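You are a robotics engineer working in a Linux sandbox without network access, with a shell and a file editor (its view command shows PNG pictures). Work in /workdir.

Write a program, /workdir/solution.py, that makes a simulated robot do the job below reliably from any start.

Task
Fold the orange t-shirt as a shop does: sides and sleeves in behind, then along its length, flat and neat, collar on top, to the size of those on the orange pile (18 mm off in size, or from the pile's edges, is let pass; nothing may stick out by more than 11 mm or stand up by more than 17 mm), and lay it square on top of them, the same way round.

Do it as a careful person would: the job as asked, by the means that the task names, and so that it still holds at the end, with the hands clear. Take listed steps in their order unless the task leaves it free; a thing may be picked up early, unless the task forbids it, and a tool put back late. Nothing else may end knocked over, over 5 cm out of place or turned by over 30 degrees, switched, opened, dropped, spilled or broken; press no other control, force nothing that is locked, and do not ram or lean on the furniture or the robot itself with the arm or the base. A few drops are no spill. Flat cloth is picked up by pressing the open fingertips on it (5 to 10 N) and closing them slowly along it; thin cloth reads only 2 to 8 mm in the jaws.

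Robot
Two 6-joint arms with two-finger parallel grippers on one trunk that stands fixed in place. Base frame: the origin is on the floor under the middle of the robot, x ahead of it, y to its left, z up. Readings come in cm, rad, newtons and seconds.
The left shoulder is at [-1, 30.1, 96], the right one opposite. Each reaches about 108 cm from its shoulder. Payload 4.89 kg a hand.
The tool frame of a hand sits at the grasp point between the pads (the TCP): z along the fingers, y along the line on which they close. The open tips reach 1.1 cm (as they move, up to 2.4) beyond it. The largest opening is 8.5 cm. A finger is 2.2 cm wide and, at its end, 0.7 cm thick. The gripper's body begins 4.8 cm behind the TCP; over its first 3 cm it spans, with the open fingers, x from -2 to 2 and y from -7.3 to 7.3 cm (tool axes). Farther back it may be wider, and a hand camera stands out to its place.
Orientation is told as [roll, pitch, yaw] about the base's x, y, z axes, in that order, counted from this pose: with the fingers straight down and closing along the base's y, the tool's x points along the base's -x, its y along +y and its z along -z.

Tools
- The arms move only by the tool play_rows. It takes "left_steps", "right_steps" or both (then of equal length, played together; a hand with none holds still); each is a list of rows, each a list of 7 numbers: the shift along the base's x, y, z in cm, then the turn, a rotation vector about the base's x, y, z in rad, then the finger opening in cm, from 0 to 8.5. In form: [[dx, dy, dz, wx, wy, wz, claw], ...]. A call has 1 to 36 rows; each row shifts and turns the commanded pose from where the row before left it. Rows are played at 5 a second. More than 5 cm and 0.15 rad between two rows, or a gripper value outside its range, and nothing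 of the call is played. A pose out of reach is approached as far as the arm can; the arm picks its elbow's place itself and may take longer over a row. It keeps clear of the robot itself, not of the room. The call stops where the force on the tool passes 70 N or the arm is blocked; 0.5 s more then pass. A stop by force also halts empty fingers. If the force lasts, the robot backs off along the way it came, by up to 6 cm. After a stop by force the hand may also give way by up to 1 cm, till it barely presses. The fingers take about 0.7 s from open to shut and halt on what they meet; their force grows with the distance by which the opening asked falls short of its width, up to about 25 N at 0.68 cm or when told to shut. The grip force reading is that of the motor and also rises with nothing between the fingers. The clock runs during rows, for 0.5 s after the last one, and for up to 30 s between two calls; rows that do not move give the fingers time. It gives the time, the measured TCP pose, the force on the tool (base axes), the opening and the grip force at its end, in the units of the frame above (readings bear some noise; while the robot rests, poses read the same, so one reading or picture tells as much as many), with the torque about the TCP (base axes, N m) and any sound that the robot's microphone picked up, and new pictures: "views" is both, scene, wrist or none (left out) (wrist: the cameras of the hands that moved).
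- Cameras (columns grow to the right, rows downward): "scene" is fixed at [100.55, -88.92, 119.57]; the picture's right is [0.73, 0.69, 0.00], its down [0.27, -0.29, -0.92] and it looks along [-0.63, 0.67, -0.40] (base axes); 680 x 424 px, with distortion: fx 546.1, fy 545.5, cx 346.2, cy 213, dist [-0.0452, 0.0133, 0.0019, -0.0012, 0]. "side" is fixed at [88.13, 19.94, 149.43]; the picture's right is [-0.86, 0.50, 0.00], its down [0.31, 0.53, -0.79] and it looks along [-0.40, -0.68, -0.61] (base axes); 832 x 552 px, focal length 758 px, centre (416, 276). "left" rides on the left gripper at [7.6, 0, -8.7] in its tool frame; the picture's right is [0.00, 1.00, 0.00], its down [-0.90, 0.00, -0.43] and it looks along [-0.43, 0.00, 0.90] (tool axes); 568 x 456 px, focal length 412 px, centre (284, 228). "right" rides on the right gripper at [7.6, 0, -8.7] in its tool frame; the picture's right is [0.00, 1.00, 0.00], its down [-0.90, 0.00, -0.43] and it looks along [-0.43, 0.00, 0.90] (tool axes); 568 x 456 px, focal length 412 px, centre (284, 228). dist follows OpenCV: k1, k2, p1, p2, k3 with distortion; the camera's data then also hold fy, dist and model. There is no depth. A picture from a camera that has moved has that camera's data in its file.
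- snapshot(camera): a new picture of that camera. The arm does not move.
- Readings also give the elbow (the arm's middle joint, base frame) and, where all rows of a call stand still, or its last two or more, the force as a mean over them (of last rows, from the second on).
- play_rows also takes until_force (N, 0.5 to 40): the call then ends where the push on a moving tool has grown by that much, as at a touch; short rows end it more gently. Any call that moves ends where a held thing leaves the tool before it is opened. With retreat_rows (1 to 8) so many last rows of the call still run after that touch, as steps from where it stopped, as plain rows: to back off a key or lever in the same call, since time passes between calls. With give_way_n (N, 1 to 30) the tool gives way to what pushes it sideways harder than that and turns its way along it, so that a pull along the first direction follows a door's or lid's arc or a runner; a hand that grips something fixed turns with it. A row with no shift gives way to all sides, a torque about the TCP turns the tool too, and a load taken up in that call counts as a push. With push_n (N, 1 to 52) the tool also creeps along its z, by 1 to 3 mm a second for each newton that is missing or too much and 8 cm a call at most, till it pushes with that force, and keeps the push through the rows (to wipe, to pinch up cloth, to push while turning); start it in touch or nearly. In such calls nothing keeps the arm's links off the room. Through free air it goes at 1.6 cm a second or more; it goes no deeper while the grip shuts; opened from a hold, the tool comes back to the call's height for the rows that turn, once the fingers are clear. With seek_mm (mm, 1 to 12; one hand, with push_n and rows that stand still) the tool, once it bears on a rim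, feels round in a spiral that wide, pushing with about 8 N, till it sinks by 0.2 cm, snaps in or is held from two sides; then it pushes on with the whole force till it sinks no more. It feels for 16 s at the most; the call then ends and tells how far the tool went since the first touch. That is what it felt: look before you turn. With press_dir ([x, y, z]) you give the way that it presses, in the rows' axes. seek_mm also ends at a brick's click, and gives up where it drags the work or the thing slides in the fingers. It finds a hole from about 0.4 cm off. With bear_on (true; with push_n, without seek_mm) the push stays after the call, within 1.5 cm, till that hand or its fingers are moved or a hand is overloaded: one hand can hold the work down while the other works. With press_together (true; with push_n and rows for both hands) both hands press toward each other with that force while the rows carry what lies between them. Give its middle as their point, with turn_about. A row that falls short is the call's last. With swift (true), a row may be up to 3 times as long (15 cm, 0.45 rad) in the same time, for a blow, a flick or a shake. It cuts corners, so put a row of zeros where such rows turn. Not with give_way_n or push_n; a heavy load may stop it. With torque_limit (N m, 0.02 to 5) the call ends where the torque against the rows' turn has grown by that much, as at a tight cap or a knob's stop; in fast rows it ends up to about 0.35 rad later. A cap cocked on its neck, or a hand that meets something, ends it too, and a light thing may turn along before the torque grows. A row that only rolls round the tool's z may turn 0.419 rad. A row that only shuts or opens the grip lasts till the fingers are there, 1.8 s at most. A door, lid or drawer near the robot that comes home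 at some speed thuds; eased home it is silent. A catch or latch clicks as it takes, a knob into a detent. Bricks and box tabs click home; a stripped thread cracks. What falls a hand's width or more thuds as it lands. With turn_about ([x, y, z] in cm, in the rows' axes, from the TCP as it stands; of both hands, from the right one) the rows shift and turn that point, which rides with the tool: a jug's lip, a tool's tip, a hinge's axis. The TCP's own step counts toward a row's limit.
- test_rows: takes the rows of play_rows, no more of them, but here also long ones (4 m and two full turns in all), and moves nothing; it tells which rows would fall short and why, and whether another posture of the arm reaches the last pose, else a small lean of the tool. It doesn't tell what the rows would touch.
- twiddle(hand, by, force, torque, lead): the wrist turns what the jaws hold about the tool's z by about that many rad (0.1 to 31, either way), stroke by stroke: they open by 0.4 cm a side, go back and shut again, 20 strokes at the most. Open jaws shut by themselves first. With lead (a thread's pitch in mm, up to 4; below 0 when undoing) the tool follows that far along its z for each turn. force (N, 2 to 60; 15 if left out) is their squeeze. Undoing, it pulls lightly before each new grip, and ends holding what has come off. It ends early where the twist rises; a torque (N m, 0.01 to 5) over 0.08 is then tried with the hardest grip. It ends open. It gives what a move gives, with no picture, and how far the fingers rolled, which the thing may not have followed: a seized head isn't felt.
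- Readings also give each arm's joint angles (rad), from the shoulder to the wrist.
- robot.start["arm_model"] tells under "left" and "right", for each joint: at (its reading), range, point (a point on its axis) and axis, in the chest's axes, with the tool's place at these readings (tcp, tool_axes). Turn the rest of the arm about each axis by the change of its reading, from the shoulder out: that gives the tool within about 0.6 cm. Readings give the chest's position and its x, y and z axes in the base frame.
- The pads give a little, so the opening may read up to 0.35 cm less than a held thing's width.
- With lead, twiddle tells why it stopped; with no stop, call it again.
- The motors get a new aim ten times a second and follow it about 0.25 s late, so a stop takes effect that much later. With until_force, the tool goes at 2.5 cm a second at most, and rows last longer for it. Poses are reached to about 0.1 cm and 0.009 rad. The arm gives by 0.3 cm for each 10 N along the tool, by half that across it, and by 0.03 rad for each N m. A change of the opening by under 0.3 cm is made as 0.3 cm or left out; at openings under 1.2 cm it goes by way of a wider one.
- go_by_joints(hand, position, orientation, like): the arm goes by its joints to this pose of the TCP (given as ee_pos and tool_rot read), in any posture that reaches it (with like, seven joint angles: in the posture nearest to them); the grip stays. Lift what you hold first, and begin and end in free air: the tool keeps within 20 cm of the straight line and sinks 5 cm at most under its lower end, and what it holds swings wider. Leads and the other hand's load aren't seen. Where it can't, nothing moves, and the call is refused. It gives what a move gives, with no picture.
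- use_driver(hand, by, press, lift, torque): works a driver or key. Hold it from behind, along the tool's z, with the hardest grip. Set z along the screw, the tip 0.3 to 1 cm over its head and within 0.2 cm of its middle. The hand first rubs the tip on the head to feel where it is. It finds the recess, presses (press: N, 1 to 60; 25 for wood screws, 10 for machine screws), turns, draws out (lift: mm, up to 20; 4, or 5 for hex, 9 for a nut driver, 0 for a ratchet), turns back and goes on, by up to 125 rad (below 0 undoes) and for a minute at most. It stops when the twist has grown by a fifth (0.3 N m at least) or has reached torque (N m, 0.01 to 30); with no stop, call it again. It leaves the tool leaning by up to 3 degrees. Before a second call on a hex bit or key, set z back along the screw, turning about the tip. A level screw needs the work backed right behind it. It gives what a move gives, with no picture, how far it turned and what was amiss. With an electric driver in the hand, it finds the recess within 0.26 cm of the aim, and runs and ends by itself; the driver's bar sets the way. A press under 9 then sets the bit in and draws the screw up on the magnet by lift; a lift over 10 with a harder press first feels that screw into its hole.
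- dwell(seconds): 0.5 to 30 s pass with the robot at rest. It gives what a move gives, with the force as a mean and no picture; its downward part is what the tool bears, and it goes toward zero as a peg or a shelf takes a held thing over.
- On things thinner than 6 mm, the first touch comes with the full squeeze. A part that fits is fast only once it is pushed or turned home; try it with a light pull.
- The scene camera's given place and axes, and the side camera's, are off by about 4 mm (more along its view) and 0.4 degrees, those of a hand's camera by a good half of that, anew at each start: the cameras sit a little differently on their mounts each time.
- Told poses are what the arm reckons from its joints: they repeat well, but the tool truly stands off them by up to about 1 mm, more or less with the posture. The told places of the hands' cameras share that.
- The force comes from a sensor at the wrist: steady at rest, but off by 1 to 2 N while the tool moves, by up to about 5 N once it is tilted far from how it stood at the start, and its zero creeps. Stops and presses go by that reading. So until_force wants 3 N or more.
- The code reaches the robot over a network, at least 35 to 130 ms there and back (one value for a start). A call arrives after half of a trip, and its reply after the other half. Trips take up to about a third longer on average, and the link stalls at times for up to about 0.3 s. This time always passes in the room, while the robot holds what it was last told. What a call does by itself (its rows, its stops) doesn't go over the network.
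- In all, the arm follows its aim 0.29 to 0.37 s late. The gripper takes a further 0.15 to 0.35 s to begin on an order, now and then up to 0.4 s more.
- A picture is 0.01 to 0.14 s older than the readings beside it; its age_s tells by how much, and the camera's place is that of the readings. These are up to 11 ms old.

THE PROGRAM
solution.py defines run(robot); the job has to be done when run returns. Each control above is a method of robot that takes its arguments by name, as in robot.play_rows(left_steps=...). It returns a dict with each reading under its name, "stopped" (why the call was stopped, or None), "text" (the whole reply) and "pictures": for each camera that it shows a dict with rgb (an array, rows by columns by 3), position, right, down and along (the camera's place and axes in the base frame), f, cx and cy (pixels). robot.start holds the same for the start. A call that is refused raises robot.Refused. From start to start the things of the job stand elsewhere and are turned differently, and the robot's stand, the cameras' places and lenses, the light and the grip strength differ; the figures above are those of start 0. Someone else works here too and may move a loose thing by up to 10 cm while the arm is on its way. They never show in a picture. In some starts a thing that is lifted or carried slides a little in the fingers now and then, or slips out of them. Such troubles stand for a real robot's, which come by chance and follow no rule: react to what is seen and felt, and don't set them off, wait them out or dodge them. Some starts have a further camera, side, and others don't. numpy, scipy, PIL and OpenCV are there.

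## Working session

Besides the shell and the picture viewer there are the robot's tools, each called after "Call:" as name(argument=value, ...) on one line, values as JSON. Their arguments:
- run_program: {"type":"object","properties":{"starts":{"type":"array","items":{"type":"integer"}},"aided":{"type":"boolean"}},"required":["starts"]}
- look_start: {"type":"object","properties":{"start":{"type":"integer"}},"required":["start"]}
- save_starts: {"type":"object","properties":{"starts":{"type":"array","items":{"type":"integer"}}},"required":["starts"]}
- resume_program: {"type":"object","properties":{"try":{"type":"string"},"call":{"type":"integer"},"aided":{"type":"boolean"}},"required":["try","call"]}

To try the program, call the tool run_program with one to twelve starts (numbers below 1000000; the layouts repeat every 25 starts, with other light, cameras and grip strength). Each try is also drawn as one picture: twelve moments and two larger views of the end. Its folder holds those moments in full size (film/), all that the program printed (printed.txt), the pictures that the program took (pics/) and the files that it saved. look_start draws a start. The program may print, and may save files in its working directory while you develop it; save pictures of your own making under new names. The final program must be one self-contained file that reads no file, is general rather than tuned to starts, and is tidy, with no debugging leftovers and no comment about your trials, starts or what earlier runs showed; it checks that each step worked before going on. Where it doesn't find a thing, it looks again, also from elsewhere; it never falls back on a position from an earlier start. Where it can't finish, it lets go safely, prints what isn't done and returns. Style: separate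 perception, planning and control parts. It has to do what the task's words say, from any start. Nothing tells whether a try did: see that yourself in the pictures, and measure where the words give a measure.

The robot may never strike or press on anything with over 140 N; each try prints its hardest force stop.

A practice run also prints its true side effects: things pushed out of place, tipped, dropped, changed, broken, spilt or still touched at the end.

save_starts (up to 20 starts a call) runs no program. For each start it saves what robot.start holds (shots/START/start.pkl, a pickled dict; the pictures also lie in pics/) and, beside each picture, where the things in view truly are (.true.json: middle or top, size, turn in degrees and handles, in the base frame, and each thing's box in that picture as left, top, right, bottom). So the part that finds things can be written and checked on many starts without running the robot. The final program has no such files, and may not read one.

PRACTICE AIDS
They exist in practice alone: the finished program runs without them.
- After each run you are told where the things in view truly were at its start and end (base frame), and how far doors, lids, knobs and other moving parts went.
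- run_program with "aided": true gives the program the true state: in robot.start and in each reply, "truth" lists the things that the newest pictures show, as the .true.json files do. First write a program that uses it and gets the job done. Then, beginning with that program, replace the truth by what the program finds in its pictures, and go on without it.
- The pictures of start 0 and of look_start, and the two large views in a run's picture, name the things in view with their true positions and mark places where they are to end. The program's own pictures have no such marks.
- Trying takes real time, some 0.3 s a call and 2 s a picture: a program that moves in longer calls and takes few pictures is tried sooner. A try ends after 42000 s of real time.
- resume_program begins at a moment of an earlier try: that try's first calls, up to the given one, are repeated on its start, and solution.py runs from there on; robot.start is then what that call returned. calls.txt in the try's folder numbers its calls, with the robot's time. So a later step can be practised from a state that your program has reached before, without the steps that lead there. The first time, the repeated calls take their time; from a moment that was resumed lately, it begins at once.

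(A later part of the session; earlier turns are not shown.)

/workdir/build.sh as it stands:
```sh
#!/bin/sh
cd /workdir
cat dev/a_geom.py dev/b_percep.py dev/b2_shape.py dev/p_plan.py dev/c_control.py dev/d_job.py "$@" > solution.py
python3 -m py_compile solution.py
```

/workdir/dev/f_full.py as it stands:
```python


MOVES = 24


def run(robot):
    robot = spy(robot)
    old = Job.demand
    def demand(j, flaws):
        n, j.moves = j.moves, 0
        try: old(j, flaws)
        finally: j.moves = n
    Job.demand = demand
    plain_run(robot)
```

Call:
run_program(starts=[0,25], aided=true)

```text
start 0: the program ran to its end; ended at 163 s after 79 calls; force stops 0; side effects: none; picture: runs/039_start0/film.png
truly, at the start (base frame, cm): orange t-shirt middle [75.2, -42.0, 77.5], its own corners (two of the hem, then the upper outer ends) [[67.1, -41.8, 74.2], [74.6, -39.8, 74.1], [77.1, -51.8, 74.1], [68.9, -34.9, 74.3]], the middle of its top edge [84.6, -47.0, 74.2], 17% lying open
truly, at the end (base frame, cm): orange t-shirt middle [68.4, -3.2, 77.0], its own corners (two of the hem, then the upper outer ends) [[71.0, -4.2, 74.1], [70.4, 2.4, 74.1], [67.7, -8.5, 74.2], [70.2, 0.3, 78.2]], the middle of its top edge [70.4, -10.0, 75.9], 16% lying open
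None

start 25: the program ran to its end; ended at 153 s after 79 calls; force stops 0; side effects: none; picture: runs/039_start25/film.png
truly, at the start (base frame, cm): orange t-shirt middle [75.2, -42.0, 77.5], its own corners (two of the hem, then the upper outer ends) [[67.1, -41.8, 74.2], [74.6, -39.8, 74.1], [77.1, -51.8, 74.1], [68.9, -34.9, 74.3]], the middle of its top edge [84.6, -47.0, 74.2], 17% lying open
truly, at the end (base frame, cm): orange t-shirt middle [70.0, 4.1, 76.7], its own corners (two of the hem, then the upper outer ends) [[67.9, -2.2, 74.9], [65.1, 1.1, 77.2], [70.2, -8.3, 74.1], [61.3, 1.5, 74.1]], the middle of its top edge [79.4, -0.9, 74.2], 18% lying open
None
```

```bash
cd /workdir; for s in 0 25; do sed -n '/SHIFT/,$p' runs/039_start$s/log.txt | grep -v snap | grep -E 'TRUEPILE|SHIFT|,7[56]\.[0-9]\] ' | cut -c1-170; echo; done
```

```text
SHIFT 33
#38 [331s] t=78.7 n=9   R[79.0,-94.3,75.7] [-0.0,-0.0,-1.34] F[-0.2,-0.1,0.2] o8.02 g0.1
#39 [338s] t=84.8 n=27   R[70.8,-59.1,75.8] [-0.0,0.01,-1.34] F[-0.1,-1.1,-0.9] o8.02 g0.1
  TRUEPILE [([67.4, -47.8], -72.0), ([68.5, -47.2], -74.0)]
#47 [347s] t=98.7 n=9   R[62.7,-34.2,75.7] [0.0,0.0,-1.25] F[-0.1,0.5,0.4] o8.02 g0.0
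#48 [355s] t=104.9 n=27   R[73.9,-68.1,75.7] [-0.0,0.0,-1.25] F[-0.1,0.8,0.4] o8.02 g0.4
  TRUEPILE [([77.1, -78.8], -75.0), ([78.4, -77.9], -77.0)]
SHIFT 20
#56 [364s] t=118.6 n=9   R[81.2,-93.2,75.8] [0.04,-0.04,-1.28] F[0.4,0.2,0.6] o8.02 g0.0
#57 [370s] t=122.9 n=18   R[74.7,-71.2,75.8] [-0.0,-0.0,-1.28] F[0.1,-0.7,-0.2] o8.02 g0.0
  TRUEPILE [([70.7, -60.1], -70.0), ([71.8, -59.7], -71.0)]
#65 [378s] t=136.4 n=9   R[65.2,-47.0,75.8] [0.0,-0.0,-1.19] F[-0.1,-0.2,0.2] o8.02 g0.1
#66 [383s] t=140.8 n=18   R[73.7,-68.1,75.7] [0.0,-0.0,-1.19] F[-0.3,1.0,0.2] o8.02 g0.0
  TRUEPILE [([77.7, -78.5], -73.0), ([78.9, -77.8], -73.0)]
#72 [389s] t=152.2 n=9   R[62.4,-83.8,75.8] [0.0,0.0,0.31] F[-0.4,0.1,0.4] o8.02 g0.1
#73 [391s] t=154.2 n=6   R[68.5,-81.7,75.7] [0.0,0.0,0.32] F[-0.8,-0.3,0.2] o8.02 g0.1
  TRUEPILE [([80.6, -76.7], -69.0), ([81.2, -76.6], -70.0)]

SHIFT 33
#38 [199s] t=69.1 n=9   R[78.9,-94.6,75.7] [0.0,-0.0,-1.35] F[0.1,-0.1,0.9] o8.0 g0.1
#39 [206s] t=75.2 n=27   R[70.8,-59.5,75.6] [-0.0,0.0,-1.35] F[-0.3,-0.7,0.5] o8.0 g0.2
  TRUEPILE [([67.8, -48.2], -73.0), ([68.9, -47.6], -74.0)]
#47 [214s] t=89.0 n=9   R[62.8,-34.8,75.6] [0.0,-0.0,-1.26] F[-1.1,0.1,0.2] o8.0 g0.1
#48 [222s] t=95.1 n=27   R[73.8,-68.3,75.7] [0.0,-0.0,-1.26] F[-0.2,1.8,0.6] o8.0 g0.3
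  TRUEPILE [([77.3, -79.0], -76.0), ([78.5, -78.2], -77.0)]
SHIFT 20
#56 [229s] t=108.8 n=9   R[80.3,-93.9,75.6] [0.03,-0.04,-1.32] F[0.1,0.2,0.6] o8.0 g0.0
#57 [234s] t=113.1 n=18   R[74.9,-71.7,75.7] [0.0,-0.0,-1.33] F[-0.5,-1.0,0.9] o8.0 g0.1
  TRUEPILE [([72.0, -60.4], -72.0), ([73.2, -59.9], -73.0)]
#65 [242s] t=126.7 n=9   R[67.1,-47.1,75.7] [0.0,0.0,-1.25] F[-0.4,0.7,0.9] o8.0 g0.0
#66 [247s] t=130.8 n=17   R[74.1,-68.2,75.6] [0.0,0.0,-1.25] F[-0.1,1.3,1.1] o8.0 g0.3
  TRUEPILE [([77.5, -78.9], -76.0), ([78.7, -78.1], -76.0)]
#72 [253s] t=142.3 n=9   R[61.6,-83.3,75.6] [0.0,0.0,0.25] F[0.6,0.2,1.1] o8.0 g0.0
#73 [255s] t=144.2 n=6   R[68.0,-81.7,75.7] [0.0,0.0,0.24] F[-1.4,-0.4,0.0] o8.0 g0.1
  TRUEPILE [([80.3, -77.6], -74.0), ([80.9, -77.1], -75.0)]
```

```bash
cd /workdir; cat dev/b_percep.py dev/b2_shape.py
```

```text
# ---------------------------------------------------------------- perception
CELL = 0.25
MAP_X, MAP_Y = (12.0, 124.0), (-112.0, 96.0)
MAP_SHAPE = (int((MAP_X[1] - MAP_X[0]) / CELL), int((MAP_Y[1] - MAP_Y[0]) / CELL))


def cell_to_xy(rows, cols):
    return np.stack([MAP_X[1] - np.asarray(rows) * CELL, MAP_Y[1] - np.asarray(cols) * CELL], -1)


def xy_to_cell(xy):
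    xy = np.asarray(xy, float)
    return (MAP_X[1] - xy[..., 0]) / CELL, (MAP_Y[1] - xy[..., 1]) / CELL


MAP_XY = cell_to_xy(*np.indices(MAP_SHAPE))


def project(picture, points):
    offset = np.asarray(points, float) - picture["position"]
    depth = np.maximum(offset @ picture["along"], 1e-3)
    u = picture["f"] * (offset @ picture["right"]) / depth + picture["cx"]
    v = picture["f"] * (offset @ picture["down"]) / depth + picture["cy"]
    return np.clip(np.stack([u, v], -1) - 0.5, -10, 2000).astype(np.float32)


def clear_of_fingers(picture):
    """The pixels of a hand camera that the open fingers don't cover."""
    height, width = picture["rgb"].shape[:2]
    clear = np.ones((height, width), np.uint8)
    outline = np.array([(-0.32, 0.125), (-0.44, 0.125), (-0.8, 0.45), (-0.8, 0.7), (-0.44, 0.7), (-0.305, 0.3)])
    for side in (1, -1):
        corners = outline * (side, 1) * picture["f"] + (picture["cx"], picture["cy"])
        cv2.fillPoly(clear, [corners.astype(np.int32)], 0)
    clear[:2] = clear[-2:] = clear[:, :2] = clear[:, -2:] = 0
    return clear


def flatten(picture, z):
    """A hand camera's picture laid on the level plane z, and how steeply it sees each cell."""
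    points = at_height(MAP_XY, z)
    pixels = project(picture, points)
    rgb = cv2.remap(np.asarray(picture["rgb"]), pixels, None, cv2.INTER_LINEAR)
    seen = cv2.remap(clear_of_fingers(picture), pixels, None, cv2.INTER_NEAREST)
    offset = picture["position"] - points
    return rgb, seen * offset[..., 2] / np.linalg.norm(offset, axis=-1)


def orange(rgb):
    r, g, b = np.moveaxis(cv2.GaussianBlur(rgb, (0, 0), 0.6).astype(np.float32), -1, 0)
    return (r - g > 0.17 * (r + g)) & (r - b > 0.3 * (r + b)) & (r > 28)


def disc(radius):
    size = 2 * int(round(radius / CELL)) + 1
    return cv2.getStructuringElement(cv2.MORPH_ELLIPSE, (size, size))


def grown(mask, radius):
    change = cv2.dilate if radius > 0 else cv2.erode
    return change(mask.astype(np.uint8), disc(abs(radius))) > 0


class TopView:
    """The table from above, joined from hand-camera pictures."""

    def __init__(self, pictures, z):
        self.layers, steepness = map(np.array, zip(*(flatten(p, z) for p in pictures)))
        self.rgb = np.take_along_axis(self.layers, steepness.argmax(0)[None, ..., None], 0)[0]
        self.covered = steepness > 0
        self.seen = self.covered.any(0)
        self.rgb[~self.seen] = 0
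        self.orange = orange(self.rgb) & self.seen
        self.pale = self.seen & (self.rgb[..., 2] > 0.6 * self.rgb[..., 0])

    def blobs(self, without=False, least_area=120.0):
        """The patches of orange cloth, largest first."""
        labels, _ = ndimage.label(grown(grown(self.orange > without, 0.3), -0.3))
        areas = np.bincount(labels.ravel()) * CELL ** 2
        return [ndimage.binary_fill_holes(labels == i) for i in np.argsort(-areas) if i and areas[i] > least_area]

    def shows_all_of(self, mask):
        return self.seen[grown(mask, 0.75)].all()

    def misses(self, box):
        """Whether bare table shows where a box of cloth should be."""
        return (self.seen & ~self.orange & (box.outside(MAP_XY) < -3)).sum() * CELL ** 2 > 25


def points_of(mask):
    return MAP_XY[mask]


def table_bounds(view, inside):
    """Near, far and left edge of the light table top round a place on it; None for one that isn't seen."""
    brightness = np.log(np.array([cv2.GaussianBlur(layer.mean(2), (0, 0), 1.0) for layer in view.layers]) + 5)
    brightness[~np.array([grown(seen & ~grown(view.orange, 3), -1) for seen in view.covered])] = np.nan
    row, col = (int(c) for c in xy_to_cell(inside))

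    def edge(lanes, start, step):
        drops = (lanes - np.roll(lanes, -6 * step, 0)).reshape(len(lanes), -1)
        score = np.array([np.nanmedian(drop) if np.isfinite(drop).sum() > 30 else 0 for drop in drops])
        index = np.arange(start, len(score) - 7 if step > 0 else 7, step)
        hits = np.flatnonzero(score[index] > 0.12)
        if not len(hits):
            return None
        first = index[hits[0]:hits[0] + 8]
        return first[score[first].argmax()] + 3 * step

    lengthwise = np.moveaxis(brightness[:, :, max(col - 120, 0):col + 80], 1, 0)
    crosswise = np.moveaxis(brightness[:, max(row - 60, 0):row + 80], 2, 0)
    edges = ((MAP_X, edge(lengthwise, row, 1)), (MAP_X, edge(lengthwise, row, -1)), (MAP_Y, edge(crosswise, col, -1)))
    return [None if cell is None else limits[1] - cell * CELL for limits, cell in edges]


def weave_of(picture):
    """The fine pattern in a hand camera's picture."""
    grey = np.log(np.asarray(picture["rgb"], np.float32)[..., :2].sum(2) + 10)
    return (cv2.GaussianBlur(grey, (0, 0), 0.5) - cv2.GaussianBlur(grey, (0, 0), 3)) * clear_of_fingers(picture)


class Relief:
    """The heights of the orange cloth round a frame's origin, found by matching its weave between pictures."""
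    STEP, REACH = 0.125, 18.0

    def __init__(self, pictures, frame, lowest, highest):
        axis = np.arange(-self.REACH, self.REACH, self.STEP)
        self.uv = np.stack(np.meshgrid(axis, axis, indexing="ij"), -1)
        self.xy, self.pictures = frame.world(self.uv), pictures
        levels, weaves = np.arange(lowest, highest, 0.1), [weave_of(p) for p in pictures]
        agreement = np.array([self.agreement(weaves, z) for z in levels])
        self.z = ndimage.median_filter(levels[agreement.argmax(0)], 5)
        inside = [cv2.erode(orange(np.asarray(p["rgb"])).astype(np.uint8), np.ones((5, 5), np.uint8)) | 1 - clear_of_fingers(p)
                  for p in pictures]
        self.known = (agreement.max(0) > 0.3) & np.all(self.laid(inside, self.z), 0)

    def laid(self, images, z):
        return [cv2.remap(image, project(p, at_height(self.xy, z)), None, cv2.INTER_LINEAR) for image, p in zip(images, self.pictures)]

    def agreement(self, weaves, z):
        """How well the pictures agree about each cell if it lies at the level z: 1 is fully."""
        def blur(image, radius):
            return cv2.GaussianBlur(image, (0, 0), radius / self.STEP) + 1e-7

        layers = [layer / np.sqrt(blur(layer ** 2, 0.4) + 1e-6) for layer in self.laid(weaves, z)]
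        return (blur(sum(layers) ** 2, 0.6) / blur(sum(layer ** 2 for layer in layers), 0.6) - 1) / (len(layers) - 1)

    def heights(self, half_size):
        """The known heights within a rectangle round the origin."""
        heights = self.z[self.known & (np.abs(self.uv) < half_size).all(-1)]
        if len(heights) * self.STEP ** 2 < 20:
            raise Mishap("the cloth's height can't be seen")
        return heights

    def top(self):
        """The level of the cloth's top."""
        return np.median(self.heights(9))

    def peaks(self, level):
        """The places (x, y, z) that stand above a level, highest first."""
        z, places = ndimage.median_filter(np.where(self.known & (np.abs(self.uv) < 14).all(-1), self.z, 0), 5), []
        while z.max() > level:
            cell = np.unravel_index(z.argmax(), z.shape)
            near = distance(self.xy, self.xy[cell])
            places.append(at_height(self.xy[(near < 2) & (z > z[cell] - 0.25)].mean(0), z[cell]))
            z[near < 4.5] = 0
        return places

    def spot_above(self, level):
        """The place (x, y, z) deepest inside the cloth that lies above a level; None if there is hardly any."""
        raised = self.known & (self.z > level)
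        share = cv2.GaussianBlur(raised.astype(np.float32), (0, 0), 3 / self.STEP) * raised
        cell = np.unravel_index(share.argmax(), share.shape)
        return at_height(self.xy[cell], self.z[cell]) if share[cell] > 0.25 else None


# The shirt lying flat, in cm: u across it, v from the hem toward the collar.
HEM_CORNER, CUFF_CORNER, COLLAR_CORNER = np.array([17.0, 0.0]), np.array([26.5, 34.0]), np.array([5.5, 46.4])
HALF_OUTLINE = np.array([HEM_CORNER, (16.5, 27.5), (19.3, 26.0), CUFF_CORNER, (14.5, 42.0), (6.4, 45.4), COLLAR_CORNER, (0, 45.1)])
OUTLINE = np.vstack([HALF_OUTLINE, HALF_OUTLINE[-2::-1] * (-1, 1)])
SHIRT_MIDDLE, PRINT_MIDDLE = np.array([0.0, 23.5]), np.array([0.0, 27.0])
MIRROR = np.array([-1, 1])


def shirt_top(u):
    """How far the shirt reaches from its hem at a distance from its middle line."""
    return np.interp(np.abs(u), *HALF_OUTLINE[:2:-1].T)


def distance_field(mask):
    """Signed distance in cm from a mask's border, below zero inside."""
    return ((ndimage.distance_transform_edt(~mask) - ndimage.distance_transform_edt(mask)) * CELL).astype(np.float32)


def sample(field, rows, cols):
    return ndimage.map_coordinates(field, [rows, cols], order=1, mode="nearest")


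def outline_field():
    canvas = np.zeros((320, 320), np.uint8)
    cv2.fillPoly(canvas, [np.round((OUTLINE - SHIRT_MIDDLE + 40) / CELL * 16).astype(np.int32)], 1, shift=4)
    return distance_field(canvas > 0) + CELL / 2


OUTLINE_FIELD = outline_field()


def outside_shirt(uv):
    """How far points of the shirt's own plane lie outside its outline."""
    cells = (uv - SHIRT_MIDDLE + 40) / CELL
    return sample(OUTLINE_FIELD, cells[..., 1], cells[..., 0])


class Drape:
    """The shirt on the table, doubled over along one crease at most."""

    def __init__(self, centre, angle, crease_angle=0.0, crease_offset=99.0):
        self.frame = Frame(np.asarray(centre) - SHIRT_MIDDLE[1] * heading(angle), heading(angle))
        self.crease_normal, self.crease_offset = heading(crease_angle), crease_offset
        self.match = 0.0

    def beyond_crease(self, uv):
        return (uv - SHIRT_MIDDLE) @ self.crease_normal - self.crease_offset

    def mirrored(self, uv):
        return uv - 2 * self.beyond_crease(uv)[..., None] * self.crease_normal

    def place(self, uv):
        """Where points of the shirt lie on the table."""
        uv = np.asarray(uv, float)
        return self.frame.world(np.where(self.beyond_crease(uv)[..., None] > 0, self.mirrored(uv), uv))

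    def cover(self, xy, softness):
        """1 where the shirt covers the table, 0 elsewhere."""
        uv = self.frame.local(xy)
        outside = np.maximum(self.beyond_crease(uv), np.minimum(outside_shirt(uv), outside_shirt(self.mirrored(uv))))
        return np.clip(0.5 - outside / softness, 0, 1)


COARSE_GRID = np.stack(np.meshgrid(*[np.arange(-36, 36.1, 1.5)] * 2), -1).reshape(-1, 2)


@functools.cache
def drape_catalogue():
    """Outlines of the shirt with all sorts of creases, each centred on its own middle."""
    entries, covers = [], []
    for crease_angle in np.radians(np.arange(0, 360, 6)):
        for offset in np.arange(0, 29, 1.5):
            weights = Drape((0, 0), 0, crease_angle, offset).cover(COARSE_GRID, 1.5)
            centre = -weights @ COARSE_GRID / weights.sum()
            entries.append((centre, crease_angle, offset))
            covers.append(Drape(centre, 0, crease_angle, offset).cover(COARSE_GRID, 1.5))
    return entries, np.array(covers, np.float32)


def refine_drape(mask_field, points, guess):
    """Adjusts a drape's numbers (angles are scaled to cm at 20 cm) till it covers the mask best."""
    seen = np.clip(0.5 - sample(mask_field, *xy_to_cell(points)), 0, 1)

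    def build(p):
        return Drape(p[:2], p[2] / 20, *((p[3] / 20, p[4]) if len(p) > 3 else ()))

    def mismatch(p):
        cover = build(p).cover(points, 1.0)
        return np.abs(cover - seen).sum() / np.maximum(cover, seen).sum()

    simplex = np.vstack([guess, guess + 1.2 * np.eye(len(guess))])
    result = optimize.minimize(mismatch, guess, method="Nelder-Mead", options=dict(initial_simplex=simplex, xatol=0.05, fatol=1e-4))
    drape = build(result.x)
    drape.match = 1 - result.fun
    return drape


def fit_drapes(mask):
    """The flat shirt that explains a mask best, and the best creased ones."""
    field, middle = distance_field(mask), points_of(mask).mean(0)
    points = MAP_XY[::4, ::4][field[::4, ::4] < 9]
    angles = np.radians(np.arange(0, 360, 5))
    turned = np.array([np.clip(0.5 - sample(field, *xy_to_cell(Frame(middle, heading(a)).world(COARSE_GRID[:, ::-1])))
                               / 1.5, 0, 1) for a in angles], np.float32)
    entries, covers = drape_catalogue()
    common = covers @ turned.T
    matches = common / (covers.sum(1)[:, None] + turned.sum(1) - common)
    creased = []
    for _ in range(6):
        entry, turn = np.unravel_index(matches.argmax(), matches.shape)
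        centre, crease_angle, offset = entries[entry]
        start = Frame(middle, heading(angles[turn])).world(centre[::-1])
        creased.append(refine_drape(field, points, np.array([*start, 20 * angles[turn], 20 * crease_angle, offset])))
        matches[:, np.abs(wrap(angles - angles[turn])) < 0.3] = 0
    flat = max((refine_drape(field, points, np.array([*middle, 20 * a])) for a in np.arange(6) * np.pi / 3), key=lambda d: d.match)
    return flat, sorted(creased, key=lambda d: -d.match)


@dataclass
class Corner:
    """A corner of the cloth's outline; `fill` is 0.25 at a right angle and 0.5 at a straight edge."""
    tip: np.ndarray
    inward: np.ndarray
    fill: float


def corners_of(mask, radius=3.5):
    kernel = disc(radius).astype(np.float32)
    fill = cv2.filter2D(mask.astype(np.float32), -1, kernel / kernel.sum())
    border = mask & ~grown(mask, -CELL)
    tips, fills, points = points_of(border), fill[border], points_of(mask)
    corners = []
    for i in np.argsort(fills):
        if fills[i] > 0.42 and corners:
            break
        if fills[i] <= fills[distance(tips, tips[i]) < 3].min() and all(distance(c.tip, tips[i]) > 3 for c in corners):
            inward = unit(points[distance(points, tips[i]) < radius].mean(0) - tips[i])
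            corners.append(Corner(tips[i], inward, float(fills[i])))
    return corners


class Cloth:
    """What a view from above tells about the loose shirt."""

    def __init__(self, view, mask):
        self.mask, self.points, self.pale = mask, points_of(mask), view.pale
        self.middle = self.points.mean(0)
        self.corners = corners_of(mask)
        self.print_points = points_of(grown(grown(mask, -1) & view.pale, -CELL))

    def drapes(self):
        return fit_drapes(self.mask)

    def face_up(self, drape):
        """Whether the part of a drape that is not doubled over shows its front; None if that can't be told."""
        shown = (distance(self.print_points, drape.place(PRINT_MIDDLE)) < 11).sum() * CELL ** 2
        overlaid = outside_shirt(drape.mirrored(PRINT_MIDDLE[None]))[0] < 2 or abs(drape.beyond_crease(PRINT_MIDDLE)) < 4
        if shown < 22 and overlaid:
            return None
        return bool(shown > 10) == bool(drape.beyond_crease(PRINT_MIDDLE) < 0)

    def extent(self, frame, axis, sign, across, band=0.6):
        """The outermost u (axis 0) or v (axis 1) of the cloth at a value of the other; 0 where there is none."""
        local = frame.local(self.points)
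        lane = local[np.abs(local[:, 1 - axis] - across) < band, axis]
        return sign * (sign * lane).max() if len(lane) else 0.0

    def profile(self, frame, axis, sign, spots):
        return np.array([self.extent(frame, axis, sign, spot) for spot in spots])

    def locate(self, up, low, high):
        """The shirt's frame, given roughly its `up` and that it is folded in at u = low and u = high (or infinity)."""
        shape = COARSE_GRID + SHIRT_MIDDLE
        shape = shape[(outside_shirt(shape) < 0) & (low < shape[:, 0]) & (shape[:, 0] < high)]
        frame = Frame(self.middle - Frame((0, 0), up).direction(shape.mean(0)), up)
        creases = [u for u in (low, high) if np.isfinite(u)]
        sides, spots = (creases, np.arange(4, 40, 3.0)) if creases else ((-16.8, 16.8), np.arange(4, 23, 2.0))
        for _ in range(3):
            offsets = np.mean([self.profile(frame, 0, np.sign(u), spots) - u for u in sides], 0)
            slope, offset = stats.siegelslopes(offsets, spots)
            frame = Frame(frame.world((offset, 0)), frame.direction((slope, 1)))
            frame = Frame(frame.world((0, np.median(self.profile(frame, 1, -1, np.arange(-8, 9, 2))))), frame.up)
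        return frame

    def match(self, frame, low, high):
        """How well the cloth covers the outline of a shirt folded in at u = low and u = high."""
        uv = frame.local(MAP_XY[::2, ::2]).reshape(-1, 2)
        wanted, seen = (outside_shirt(uv) < 0) & (low < uv[:, 0]) & (uv[:, 0] < high), self.mask[::2, ::2].ravel()
        return (wanted & seen).sum() / (wanted | seen).sum()

    def flat_frame(self):
        """The shirt's frame if its body lies flat, whatever the sleeves do; else None."""
        flat = self.drapes[0]
        if flat.match < 0.8:
            return None
        frame = self.locate(flat.frame.up, -np.inf, np.inf)
        across, along = np.array([-14.0, -10, -5.5, 0, 5.5, 10, 14]), (3, 8, 14, 20)
        flaws = [self.profile(frame, 1, -1, across), self.profile(frame, 1, 1, across[2:5]) - shirt_top(across[2:5]),
                 self.profile(frame, 0, 1, along) - self.profile(frame, 0, -1, along) - 33.5]
        return frame if np.abs(np.concatenate(flaws)).max() < 3.0 else None

    def box(self, up):
        """The rectangle round a folded shirt, with v nearest to `up`."""
        frame = box_round(self.mask).frame
        frame = Frame(frame.origin, frame.axis_nearest(up))
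        spots = np.arange(-7, 8, 2.0)
        sides = [self.profile(frame, 0, sign, spots) for sign in (-1, 1)]
        frame = Frame(frame.origin, frame.direction((stats.siegelslopes(np.mean(sides, 0), spots)[0], 1)))
        low, high = (np.array([np.median(self.profile(frame, 0, sign, spots)), self.extent(frame, 1, sign, 0, 8)]) for sign in (-1, 1))
        return Box(Frame(frame.world((low + high) / 2), frame.up), high - low)


def box_round(mask):
    """The least rectangle round a mask."""
    centre, size, degrees = cv2.minAreaRect(points_of(mask).astype(np.float32))
    return Box(Frame(centre, heading(np.radians(degrees))), np.array(size[::-1]))


def pile_likeness(mask):
    """How well a blob fills a rectangle of about a folded shirt's size."""
    size = box_round(mask).size
    return mask.sum() * CELL ** 2 / size.prod() if 17 < size.min() and size.max() < 31 else 0.0


def folded_shirt_box(view, mask):
    """The rectangle of a folded shirt, with v toward the end where the collar's seams show."""
    box = box_round(mask)
    grey = np.log(view.rgb[..., 0].astype(np.float32) + 5)
    seams = np.abs(cv2.GaussianBlur(grey, (0, 0), 1.0) - cv2.GaussianBlur(grey, (0, 0), 4.0))
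    ways = []
    for sign in (1, -1):
        ways += [Box(Frame(box.frame.origin, sign * box.frame.up), box.size),
                 Box(Frame(box.frame.origin, sign * box.frame.side), box.size[::-1])]
    plain = grown(mask, -2.2)

    def collar_signs(way):
        return seams[plain & (distance(MAP_XY, way.frame.world((0, way.size[1] / 2 - 3))) < 5.5)].mean()

    return max((w for w in ways if w.size[1] > w.size[0] - 0.5), key=collar_signs)


# Flaws are told by name as multiples of what is let pass.
def long_flaws(cloth, frame, low, high):
    """The flaws of a shirt that should be folded in at u = low and u = high (or infinity)."""
    flaws = {"the outline is wrong": (1 - cloth.match(frame, low, high)) / 0.15,
             "the hem is crooked": np.abs(cloth.profile(frame, 1, -1, np.arange(-8, 9, 2))).max() / 1.6}
    for u, name in ((low, "right"), (high, "left")):
        if np.isfinite(u):
            flaws[f"the {name} fold is crooked"] = np.abs(cloth.profile(frame, 0, np.sign(u), np.arange(3, 43, 3)) - u).max() / 1.5
        else:
            edge = np.abs(cloth.profile(frame, 0, np.sign(u), np.arange(3, 23, 3)))
            flaws[f"the {name} side is uneven"] = np.abs(edge - HEM_CORNER[0]).max() / 2.5
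    return flaws


def print_flaw(cloth, box):
    shown = (cloth.pale & (box.outside(MAP_XY) < -2)).sum() * CELL ** 2
    return {"the front isn't on top": 8 / max(shown, 1)}


def package_flaws(cloth, package, size, strip_length):
    """The flaws of the folded shirt on the table."""
    sides = [sign * cloth.profile(package.frame, 0, sign, np.arange(-9, 10, 2)) for sign in (1, -1)]
    return {"the size is wrong": np.abs(package.size - size - 0.5).max() / 1.4,
            "the shoulders miss the hem": (2 * package.size[1] - strip_length + 1.1) / 2.6,
            "a side is crooked": np.abs(np.array(sides) - package.size[0] / 2).max() / 1.1, **print_flaw(cloth, package)}


def flat_level(relief, pile_top):
    """The level of the top of a shirt that lies flat on the pile."""
    return min(relief.top(), pile_top + 2.2)


def stack_flaws(cloth, relief, pile, pile_top):
    """The flaws of the shirt on the pile."""
    level = flat_level(relief, pile_top)
    hump = max((z - level for _, _, z in relief.peaks(level + 0.5)), default=0.0)
    bare = np.mean(relief.heights(pile.size / 2 - 1.4) < pile_top + 0.2)
    return {"it sticks out": pile.outside(cloth.points).max() / 1.55, "it leaves the pile bare": bare / 0.015,
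            "it stands up": hump / 1.05, **print_flaw(cloth, pile)}
```

```bash
cd /workdir; cp -r dev old/dev_039; ./build.sh dev/x_debug.py dev/f_full.py && timeout 550 python3 tools/mock.py 0 2>&1 | tail -5
```

```text
The shirt lies folded on the pile.
ok 0 305 7
```

Call:
run_program(starts=[200,206,212,221,202,205,210,213,215,218,219,223], aided=true)

```text
start 200: the program ran to its end; ended at 742 s after 356 calls; force stops 0; side effects: none; picture: runs/040_start200/film.png
truly, at the start (base frame, cm): orange t-shirt middle [75.2, -42.0, 77.5], its own corners (two of the hem, then the upper outer ends) [[67.1, -41.8, 74.2], [74.6, -39.8, 74.1], [77.1, -51.8, 74.1], [68.9, -34.9, 74.3]], the middle of its top edge [84.6, -47.0, 74.2], 17% lying open; folded orange t-shirt middle [75.8, -79.5, 77.1], turned -78.0 degrees; folded orange t-shirt middle [76.9, -78.3, 75.0], turned -80.0 degrees
truly, at the end (base frame, cm): orange t-shirt middle [74.3, -79.6, 79.3], its own corners (two of the hem, then the upper outer ends) [[80.8, -71.5, 79.3], [86.4, -82.1, 78.8], [72.9, -76.6, 79.0], [77.4, -80.7, 79.2]], the middle of its top edge [84.8, -76.0, 78.4], 29% lying open
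The shirt lies folded on the pile.

start 206: the program ran to its end; ended at 1075 s after 504 calls; force stops 0; side effects: none; picture: runs/040_start206/film.png
truly, at the start (base frame, cm): orange t-shirt middle [77.6, 9.5, 77.5], its own corners (two of the hem, then the upper outer ends) [[69.8, 7.4, 74.2], [76.5, 11.6, 74.1], [82.3, 0.7, 74.1], [69.5, 14.5, 74.3]], the middle of its top edge [88.0, 7.5, 74.2], 17% lying open; folded orange t-shirt middle [82.5, -29.9, 77.1], turned -84.0 degrees; folded orange t-shirt middle [83.8, -29.0, 75.0], turned -87.0 degrees
truly, at the end (base frame, cm): orange t-shirt middle [80.1, -31.7, 79.6], its own corners (two of the hem, then the upper outer ends) [[78.0, -32.0, 78.4], [92.6, -35.4, 78.6], [81.1, -29.0, 78.2], [76.9, -29.7, 81.1]], the middle of its top edge [92.5, -29.2, 78.3], 28% lying open
Attempt 1 fell short: a side is crooked.
Attempt 2 fell short: it stands up.
The job is not done as asked: it stands up.

start 212: the program ran to its end; ended at 1276 s after 687 calls; force stops 0; side effects: none; picture: runs/040_start212/film.png
truly, at the start (base frame, cm): orange t-shirt middle [78.1, 22.9, 77.5], its own corners (two of the hem, then the upper outer ends) [[70.5, 20.3, 74.2], [76.9, 24.8, 74.1], [83.3, 14.3, 74.1], [69.8, 27.4, 74.3]], the middle of its top edge [88.7, 21.5, 74.2], 17% lying open; folded orange t-shirt middle [80.7, -10.3, 77.1], turned -65.0 degrees; folded orange t-shirt middle [81.5, -9.5, 75.0], turned -67.0 degrees
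truly, at the end (base frame, cm): orange t-shirt middle [69.2, 36.9, 75.5], its own corners (two of the hem, then the upper outer ends) [[70.9, 61.9, 75.3], [63.3, 58.9, 75.0], [65.4, 30.7, 74.1], [74.4, 37.3, 74.1]], the middle of its top edge [68.8, 16.3, 74.5], 35% lying open
Attempt 1 fell short: the right fold is crooked.
Attempt 2 fell short: a pinch caught nothing.
Attempt 3 fell short: the left side is uneven.
Attempt 4 fell short: the shirt would not lie flat.
The job is not done as asked: the shirt would not lie flat.

start 221: the program ran to its end; ended at 1088 s after 484 calls; force stops 0; side effects: none; picture: runs/040_start221/film.png
truly, at the start (base frame, cm): orange t-shirt middle [64.3, -7.8, 77.5], its own corners (two of the hem, then the upper outer ends) [[56.5, -6.0, 74.2], [64.3, -5.5, 74.1], [64.2, -17.8, 74.1], [59.7, 0.4, 74.3]], the middle of its top edge [72.5, -14.6, 74.2], 17% lying open; folded orange t-shirt middle [65.4, -46.0, 77.1], turned -98.0 degrees; folded orange t-shirt middle [66.3, -46.4, 75.0], turned -100.0 degrees
truly, at the end (base frame, cm): orange t-shirt middle [61.9, 20.4, 74.6], its own corners (two of the hem, then the upper outer ends) [[80.6, 1.4, 75.7], [65.5, -3.7, 74.2], [35.9, 20.3, 74.1], [53.4, 27.0, 74.9]], the middle of its top edge [55.0, 40.2, 74.2], 71% lying open
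Attempt 1 fell short: it leaves the pile bare.
Attempt 2 fell short: the right side is uneven.
Attempt 3 fell short: the left side is uneven.
The job is not done as asked: the left side is uneven.

start 202: the program ran to its end; ended at 342 s after 162 calls; force stops 0; side effects: none; picture: runs/040_start202/film.png
truly, at the start (base frame, cm): orange t-shirt middle [52.3, 17.0, 77.5], its own corners (two of the hem, then the upper outer ends) [[44.3, 16.1, 74.2], [51.5, 19.1, 74.1], [55.5, 7.5, 74.1], [45.2, 23.2, 74.3]], the middle of its top edge [62.3, 13.3, 74.2], 17% lying open; folded orange t-shirt middle [55.5, -30.7, 77.1], turned -73.0 degrees; folded orange t-shirt middle [56.5, -29.4, 75.0], turned -75.0 degrees
truly, at the end (base frame, cm): orange t-shirt middle [54.1, -31.4, 79.2], its own corners (two of the hem, then the upper outer ends) [[64.3, -26.4, 80.2], [67.3, -33.9, 79.8], [52.6, -30.6, 79.5], [58.7, -36.0, 79.6]], the middle of its top edge [64.9, -27.4, 80.1], 28% lying open; folded orange t-shirt middle [55.6, -30.7, 77.1], turned -73.0 degrees
The shirt lies folded on the pile.

start 205: the program ran to its end; ended at 519 s after 242 calls; force stops 0; side effects: none; picture: runs/040_start205/film.png
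truly, at the start (base frame, cm): orange t-shirt middle [53.8, 8.0, 77.5], its own corners (two of the hem, then the upper outer ends) [[45.8, 8.1, 74.2], [53.3, 10.2, 74.1], [55.9, -1.8, 74.1], [47.5, 15.0, 74.3]], the middle of its top edge [63.3, 3.1, 74.2], 17% lying open; folded orange t-shirt middle [49.9, -28.7, 77.1], turned -80.0 degrees; folded orange t-shirt middle [51.1, -27.5, 75.0], turned -83.0 degrees
truly, at the end (base frame, cm): orange t-shirt middle [48.9, -28.3, 79.2], its own corners (two of the hem, then the upper outer ends) [[58.5, -21.4, 79.0], [59.9, -31.5, 79.0], [50.7, -21.3, 79.6], [51.4, -32.3, 79.0]], the middle of its top edge [61.0, -26.1, 78.3], 28% lying open; folded orange t-shirt middle [49.9, -28.7, 77.1], turned -80.0 degrees; folded orange t-shirt middle [51.1, -27.5, 75.0], turned -83.0 degrees
Attempt 1 fell short: the right fold is crooked.
The shirt lies folded on the pile.

start 210: the program ran to its end; ended at 577 s after 265 calls; force stops 0; side effects: none; picture: runs/040_start210/film.png
truly, at the start (base frame, cm): orange t-shirt middle [60.8, 2.9, 77.5], its own corners (two of the hem, then the upper outer ends) [[52.8, 2.2, 74.2], [60.0, 5.1, 74.1], [63.9, -6.6, 74.1], [53.8, 9.3, 74.3]], the middle of its top edge [70.7, -0.9, 74.2], 17% lying open; folded orange t-shirt middle [58.0, -24.1, 77.1], turned -68.0 degrees; folded orange t-shirt middle [58.8, -23.1, 75.0], turned -70.0 degrees
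truly, at the end (base frame, cm): orange t-shirt middle [56.7, -24.4, 79.2], its own corners (two of the hem, then the upper outer ends) [[65.7, -15.9, 78.7], [71.0, -28.2, 79.3], [57.8, -23.0, 78.6], [57.5, -27.9, 79.7]], the middle of its top edge [67.3, -17.9, 78.6], 30% lying open
The shirt lies folded on the pile.

start 213: the program ran to its end; ended at 516 s after 250 calls; force stops 2, the hardest at 86 N; side effects: none; picture: runs/040_start213/film.png
truly, at the start (base frame, cm): orange t-shirt middle [60.9, -5.1, 77.5], its own corners (two of the hem, then the upper outer ends) [[53.2, -2.7, 74.2], [61.0, -2.8, 74.1], [60.0, -15.1, 74.1], [56.9, 3.5, 74.3]], the middle of its top edge [68.6, -12.5, 74.2], 17% lying open; folded orange t-shirt middle [56.1, -29.5, 77.1], turned -100.0 degrees; folded orange t-shirt middle [57.1, -29.9, 75.0], turned -103.0 degrees
truly, at the end (base frame, cm): orange t-shirt middle [55.2, -28.7, 79.2], its own corners (two of the hem, then the upper outer ends) [[67.2, -28.3, 78.9], [65.9, -35.8, 79.3], [49.7, -25.5, 79.5], [60.1, -32.4, 78.7]], the middle of its top edge [66.5, -33.2, 79.1], 28% lying open; folded orange t-shirt middle [56.1, -29.5, 77.1], turned -100.0 degrees
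The shirt lies folded on the pile.

start 215: the program ran to its end; ended at 456 s after 212 calls; force stops 1, the hardest at 71 N; side effects: none; picture: runs/040_start215/film.png
truly, at the start (base frame, cm): orange t-shirt middle [55.7, -5.2, 77.5], its own corners (two of the hem, then the upper outer ends) [[47.8, -3.7, 74.2], [55.6, -2.9, 74.1], [56.0, -15.2, 74.1], [50.7, 2.8, 74.3]], the middle of its top edge [64.2, -11.7, 74.2], 17% lying open; folded orange t-shirt middle [50.7, -39.7, 77.1], turned -87.0 degrees; folded orange t-shirt middle [51.8, -39.1, 75.0], turned -89.0 degrees
truly, at the end (base frame, cm): orange t-shirt middle [49.0, -39.9, 79.3], its own corners (two of the hem, then the upper outer ends) [[60.3, -33.9, 79.9], [62.4, -47.1, 79.3], [48.7, -37.1, 78.9], [47.1, -42.6, 79.5]], the middle of its top edge [60.0, -38.7, 79.3], 29% lying open; folded orange t-shirt middle [50.7, -39.7, 77.1], turned -87.0 degrees; folded orange t-shirt middle [51.8, -39.1, 75.0], turned -89.0 degrees
The shirt lies folded on the pile.

start 218: the program ran to its end; ended at 453 s after 204 calls; force stops 0; side effects: none; picture: runs/040_start218/film.png
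truly, at the start (base frame, cm): orange t-shirt middle [62.1, 1.6, 77.5], its own corners (two of the hem, then the upper outer ends) [[54.0, 1.3, 74.2], [61.4, 3.8, 74.1], [64.7, -8.1, 74.1], [55.3, 8.3, 74.3]], the middle of its top edge [71.8, -2.7, 74.2], 17% lying open; folded orange t-shirt middle [52.2, -33.2, 77.1], turned -75.0 degrees; folded orange t-shirt middle [53.2, -31.9, 75.0], turned -77.0 degrees
truly, at the end (base frame, cm): orange t-shirt middle [51.1, -33.6, 79.2], its own corners (two of the hem, then the upper outer ends) [[60.8, -24.7, 79.2], [63.8, -31.8, 78.9], [52.0, -29.3, 79.1], [46.4, -34.7, 78.8]], the middle of its top edge [62.0, -30.3, 79.2], 28% lying open; folded orange t-shirt middle [52.2, -33.2, 77.1], turned -75.0 degrees; folded orange t-shirt middle [53.2, -31.9, 75.0], turned -77.0 degrees
The shirt lies folded on the pile.

start 219: the program ran to its end; ended at 403 s after 186 calls; force stops 0; side effects: none; picture: runs/040_start219/film.png
truly, at the start (base frame, cm): orange t-shirt middle [54.4, -9.5, 77.5], its own corners (two of the hem, then the upper outer ends) [[46.3, -9.1, 74.2], [53.9, -7.2, 74.1], [56.1, -19.3, 74.1], [48.2, -2.2, 74.3]], the middle of its top edge [63.7, -14.6, 74.2], 17% lying open; folded orange t-shirt middle [48.5, -36.8, 77.1], turned -90.0 degrees; folded orange t-shirt middle [49.4, -36.5, 75.0], turned -93.0 degrees
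truly, at the end (base frame, cm): orange t-shirt middle [47.2, -37.3, 79.4], its own corners (two of the hem, then the upper outer ends) [[58.4, -35.8, 80.6], [59.6, -42.5, 79.2], [46.1, -33.3, 79.0], [49.1, -42.4, 79.9]], the middle of its top edge [58.4, -37.7, 80.2], 26% lying open; folded orange t-shirt middle [48.5, -36.8, 77.1], turned -90.0 degrees; folded orange t-shirt middle [49.4, -36.5, 75.0], turned -93.0 degrees
The shirt lies folded on the pile.

start 223: the program ran to its end; ended at 438 s after 201 calls; force stops 0; side effects: none; picture: runs/040_start223/film.png
truly, at the start (base frame, cm): orange t-shirt middle [66.6, -14.4, 77.5], its own corners (two of the hem, then the upper outer ends) [[58.8, -12.2, 74.2], [66.6, -12.1, 74.1], [66.1, -24.4, 74.1], [62.2, -5.9, 74.3]], the middle of its top edge [74.5, -21.5, 74.2], 17% lying open; folded orange t-shirt middle [64.7, -45.4, 77.1], turned -71.0 degrees; folded orange t-shirt middle [65.6, -44.1, 75.0], turned -74.0 degrees
truly, at the end (base frame, cm): orange t-shirt middle [63.4, -46.6, 79.2], its own corners (two of the hem, then the upper outer ends) [[73.2, -38.7, 78.5], [75.5, -48.5, 79.0], [63.6, -43.8, 78.6], [67.1, -51.6, 79.6]], the middle of its top edge [74.8, -43.1, 78.3], 28% lying open
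The shirt lies folded on the pile.
```

```bash
cd /workdir; cat tools/seq.sh; sh tools/seq.sh 040 2>&1 | cut -c1-400; for s in runs/040_start*; do echo $s $(grep -o '^#[0-9]* \[[0-9]*s\]' $s/log.txt | tail -1); grep -E 'TRUE corners' -A1 $s/log.txt | cut -c1-220; done
```

```text
#!/bin/sh
for r in "$@"; do echo "== $r"; grep -E "^MOVE|LOOK|PUTDOWN|DEMAND" $r/log.txt | awk '/^MOVE/{printf "%s ", $2} /LOOK/{ if ($6=="flat") printf "(%s f%s c%s %s %s) ", $2,$7,$9,substr($11,1,1),$12; else if ($3!="string") printf "(%s) ",$2} /PUTDOWN/{printf "!PUT[%s] ", $3} END{print ""}'; done
== 040
grep: 040/log.txt: No such file or directory

runs/040_start200 #356 [6322s]
  TRUE corners in pile frame [[12.2, -9.2], [-8.8, -11.3], [-10.9, 9.6], [10.8, 12.2]] neck [ 1.4 10.9] 78.3 top 81.5
  DEMAND 0 {'it sticks out': 0.97, 'it leaves the pile bare': 0.18, 'it stands up': 0.95, "the front isn't on top": 0.17}
--
  TRUE corners in pile frame [[11.8, -9.0], [-9.0, -11.7], [-11.5, 9.1], [10.1, 12.2]] neck [ 0.7 10.8] 78.3 top 81.7
#310 [6106s] t=670.7 n=2   L[43.9,38.0,118.5] [-0.0,0.0,-0.01] F[0.5,0.6,-0.3] o8.0 g0.0
--
  TRUE corners in pile frame [[11.2, -10.7], [-9.8, -12.0], [-11.0, 8.9], [10.8, 10.6]] neck [1.4 9.7] 78.3 top 81.7
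#317 [6136s] t=684.3 n=2   L[43.9,38.0,118.4] [0.0,-0.0,0.0] F[0.5,0.7,-0.9] o8.0 g0.0
--
  TRUE corners in pile frame [[11.5, -10.6], [-9.5, -12.1], [-10.9, 8.8], [11.1, 10.8]] neck [1.4 9.9] 78.4 top 81.5
  DEMAND 0 {'it sticks out': 0.7, 'it leaves the pile bare': 0.31, 'it stands up': 0.95, "the front isn't on top": 0.19}
runs/040_start202 #162 [3460s]
  TRUE corners in pile frame [[10.3, -11.4], [-10.1, -11.1], [-9.1, 10.9], [10.8, 10.2]] neck [ 0.5 10.6] 80.1 top 81.1
  DEMAND 0 {'it sticks out': 0.6, 'it leaves the pile bare': 0.0, 'it stands up': 0.67, "the front isn't on top": 0.23}
runs/040_start205 #242 [5267s]
  TRUE corners in pile frame [[10.3, -11.3], [-9.6, -11.6], [-8.5, 11.4], [10.5, 10.5]] neck [ 1.  11.8] 78.3 top 80.9
  DEMAND 0 {'it sticks out': 0.58, 'it leaves the pile bare': 0.0, 'it stands up': 0.57, "the front isn't on top": 0.18}
runs/040_start206 #504 [8723s]
  TRUE corners in pile frame [[10.6, -9.8], [-11.8, -11.6], [-10.6, 8.7], [9.9, 7.9]] neck [-0.3 10.1] 78.3 top 81.7
  DEMAND 0 {'it sticks out': 0.97, 'it leaves the pile bare': 1.07, 'it stands up': 1.33, "the front isn't on top": 0.17}
runs/040_start210 #265 [5916s]
  TRUE corners in pile frame [[11.0, -12.6], [-11.4, -11.1], [-11.6, 10.3], [11.3, 9.9]] neck [ 2.2 10.8] 78.6 top 80.9
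  DEMAND 0 {'it sticks out': 0.94, 'it leaves the pile bare': 0.0, 'it stands up': 0.67, "the front isn't on top": 0.21}
runs/040_start212 #687 [9265s]
runs/040_start213 #250 [5345s]
  TRUE corners in pile frame [[-9.4, -12.1], [-9.8, 10.7], [10.4, 11.6], [11.6, -9.9]] neck [-1.8 11.2] 79.1 top 81.1
  DEMAND 0 {'it sticks out': 0.72, 'it leaves the pile bare': 0.0, 'it stands up': 0.67, "the front isn't on top": 0.2}
runs/040_start215 #212 [4946s]
  TRUE corners in pile frame [[9.8, -12.2], [-11.4, -11.6], [-10.8, 9.9], [8.9, 10.4]] neck [0.5 9.4] 79.3 top 81.7
  DEMAND 0 {'it sticks out': 0.8, 'it leaves the pile bare': 0.04, 'it stands up': 0.67, "the front isn't on top": 0.28}
runs/040_start218 #204 [4794s]
  TRUE corners in pile frame [[9.8, -12.2], [-10.8, -9.8], [-10.1, 11.1], [10.3, 10.5]] neck [ 0.5 10.4] 79.2 top 81.2
  DEMAND 0 {'it sticks out': 0.59, 'it leaves the pile bare': 0.06, 'it stands up': 0.67, "the front isn't on top": 0.21}
runs/040_start219 #186 [4362s]
  TRUE corners in pile frame [[9.7, -11.9], [-10.5, -11.0], [-8.7, 11.6], [9.6, 10.5]] neck [-0.7 10.1] 80.2 top 81.8
  DEMAND 0 {'it sticks out': 0.32, 'it leaves the pile bare': 0.0, 'it stands up': 0.67, "the front isn't on top": 0.21}
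runs/040_start221 #484 [8892s]
  TRUE corners in pile frame [[9.8, -10.1], [-12.7, -10.4], [-8.6, 10.8], [9.1, 8.0]] neck [-2.5  9.6] 78.3 top 81.8
  DEMAND 0 {'it sticks out': 1.46, 'it leaves the pile bare': 2.39, 'it stands up': 1.33, "the front isn't on top": 0.17}
runs/040_start223 #201 [4776s]
  TRUE corners in pile frame [[10.7, -12.1], [-10.4, -11.4], [-10.3, 9.8], [11.4, 8.8]] neck [-0.8 10.7] 78.3 top 81.0
  DEMAND 0 {'it sticks out': 0.73, 'it leaves the pile bare': 0.23, 'it stands up': 0.67, "the front isn't on top": 0.21}
```

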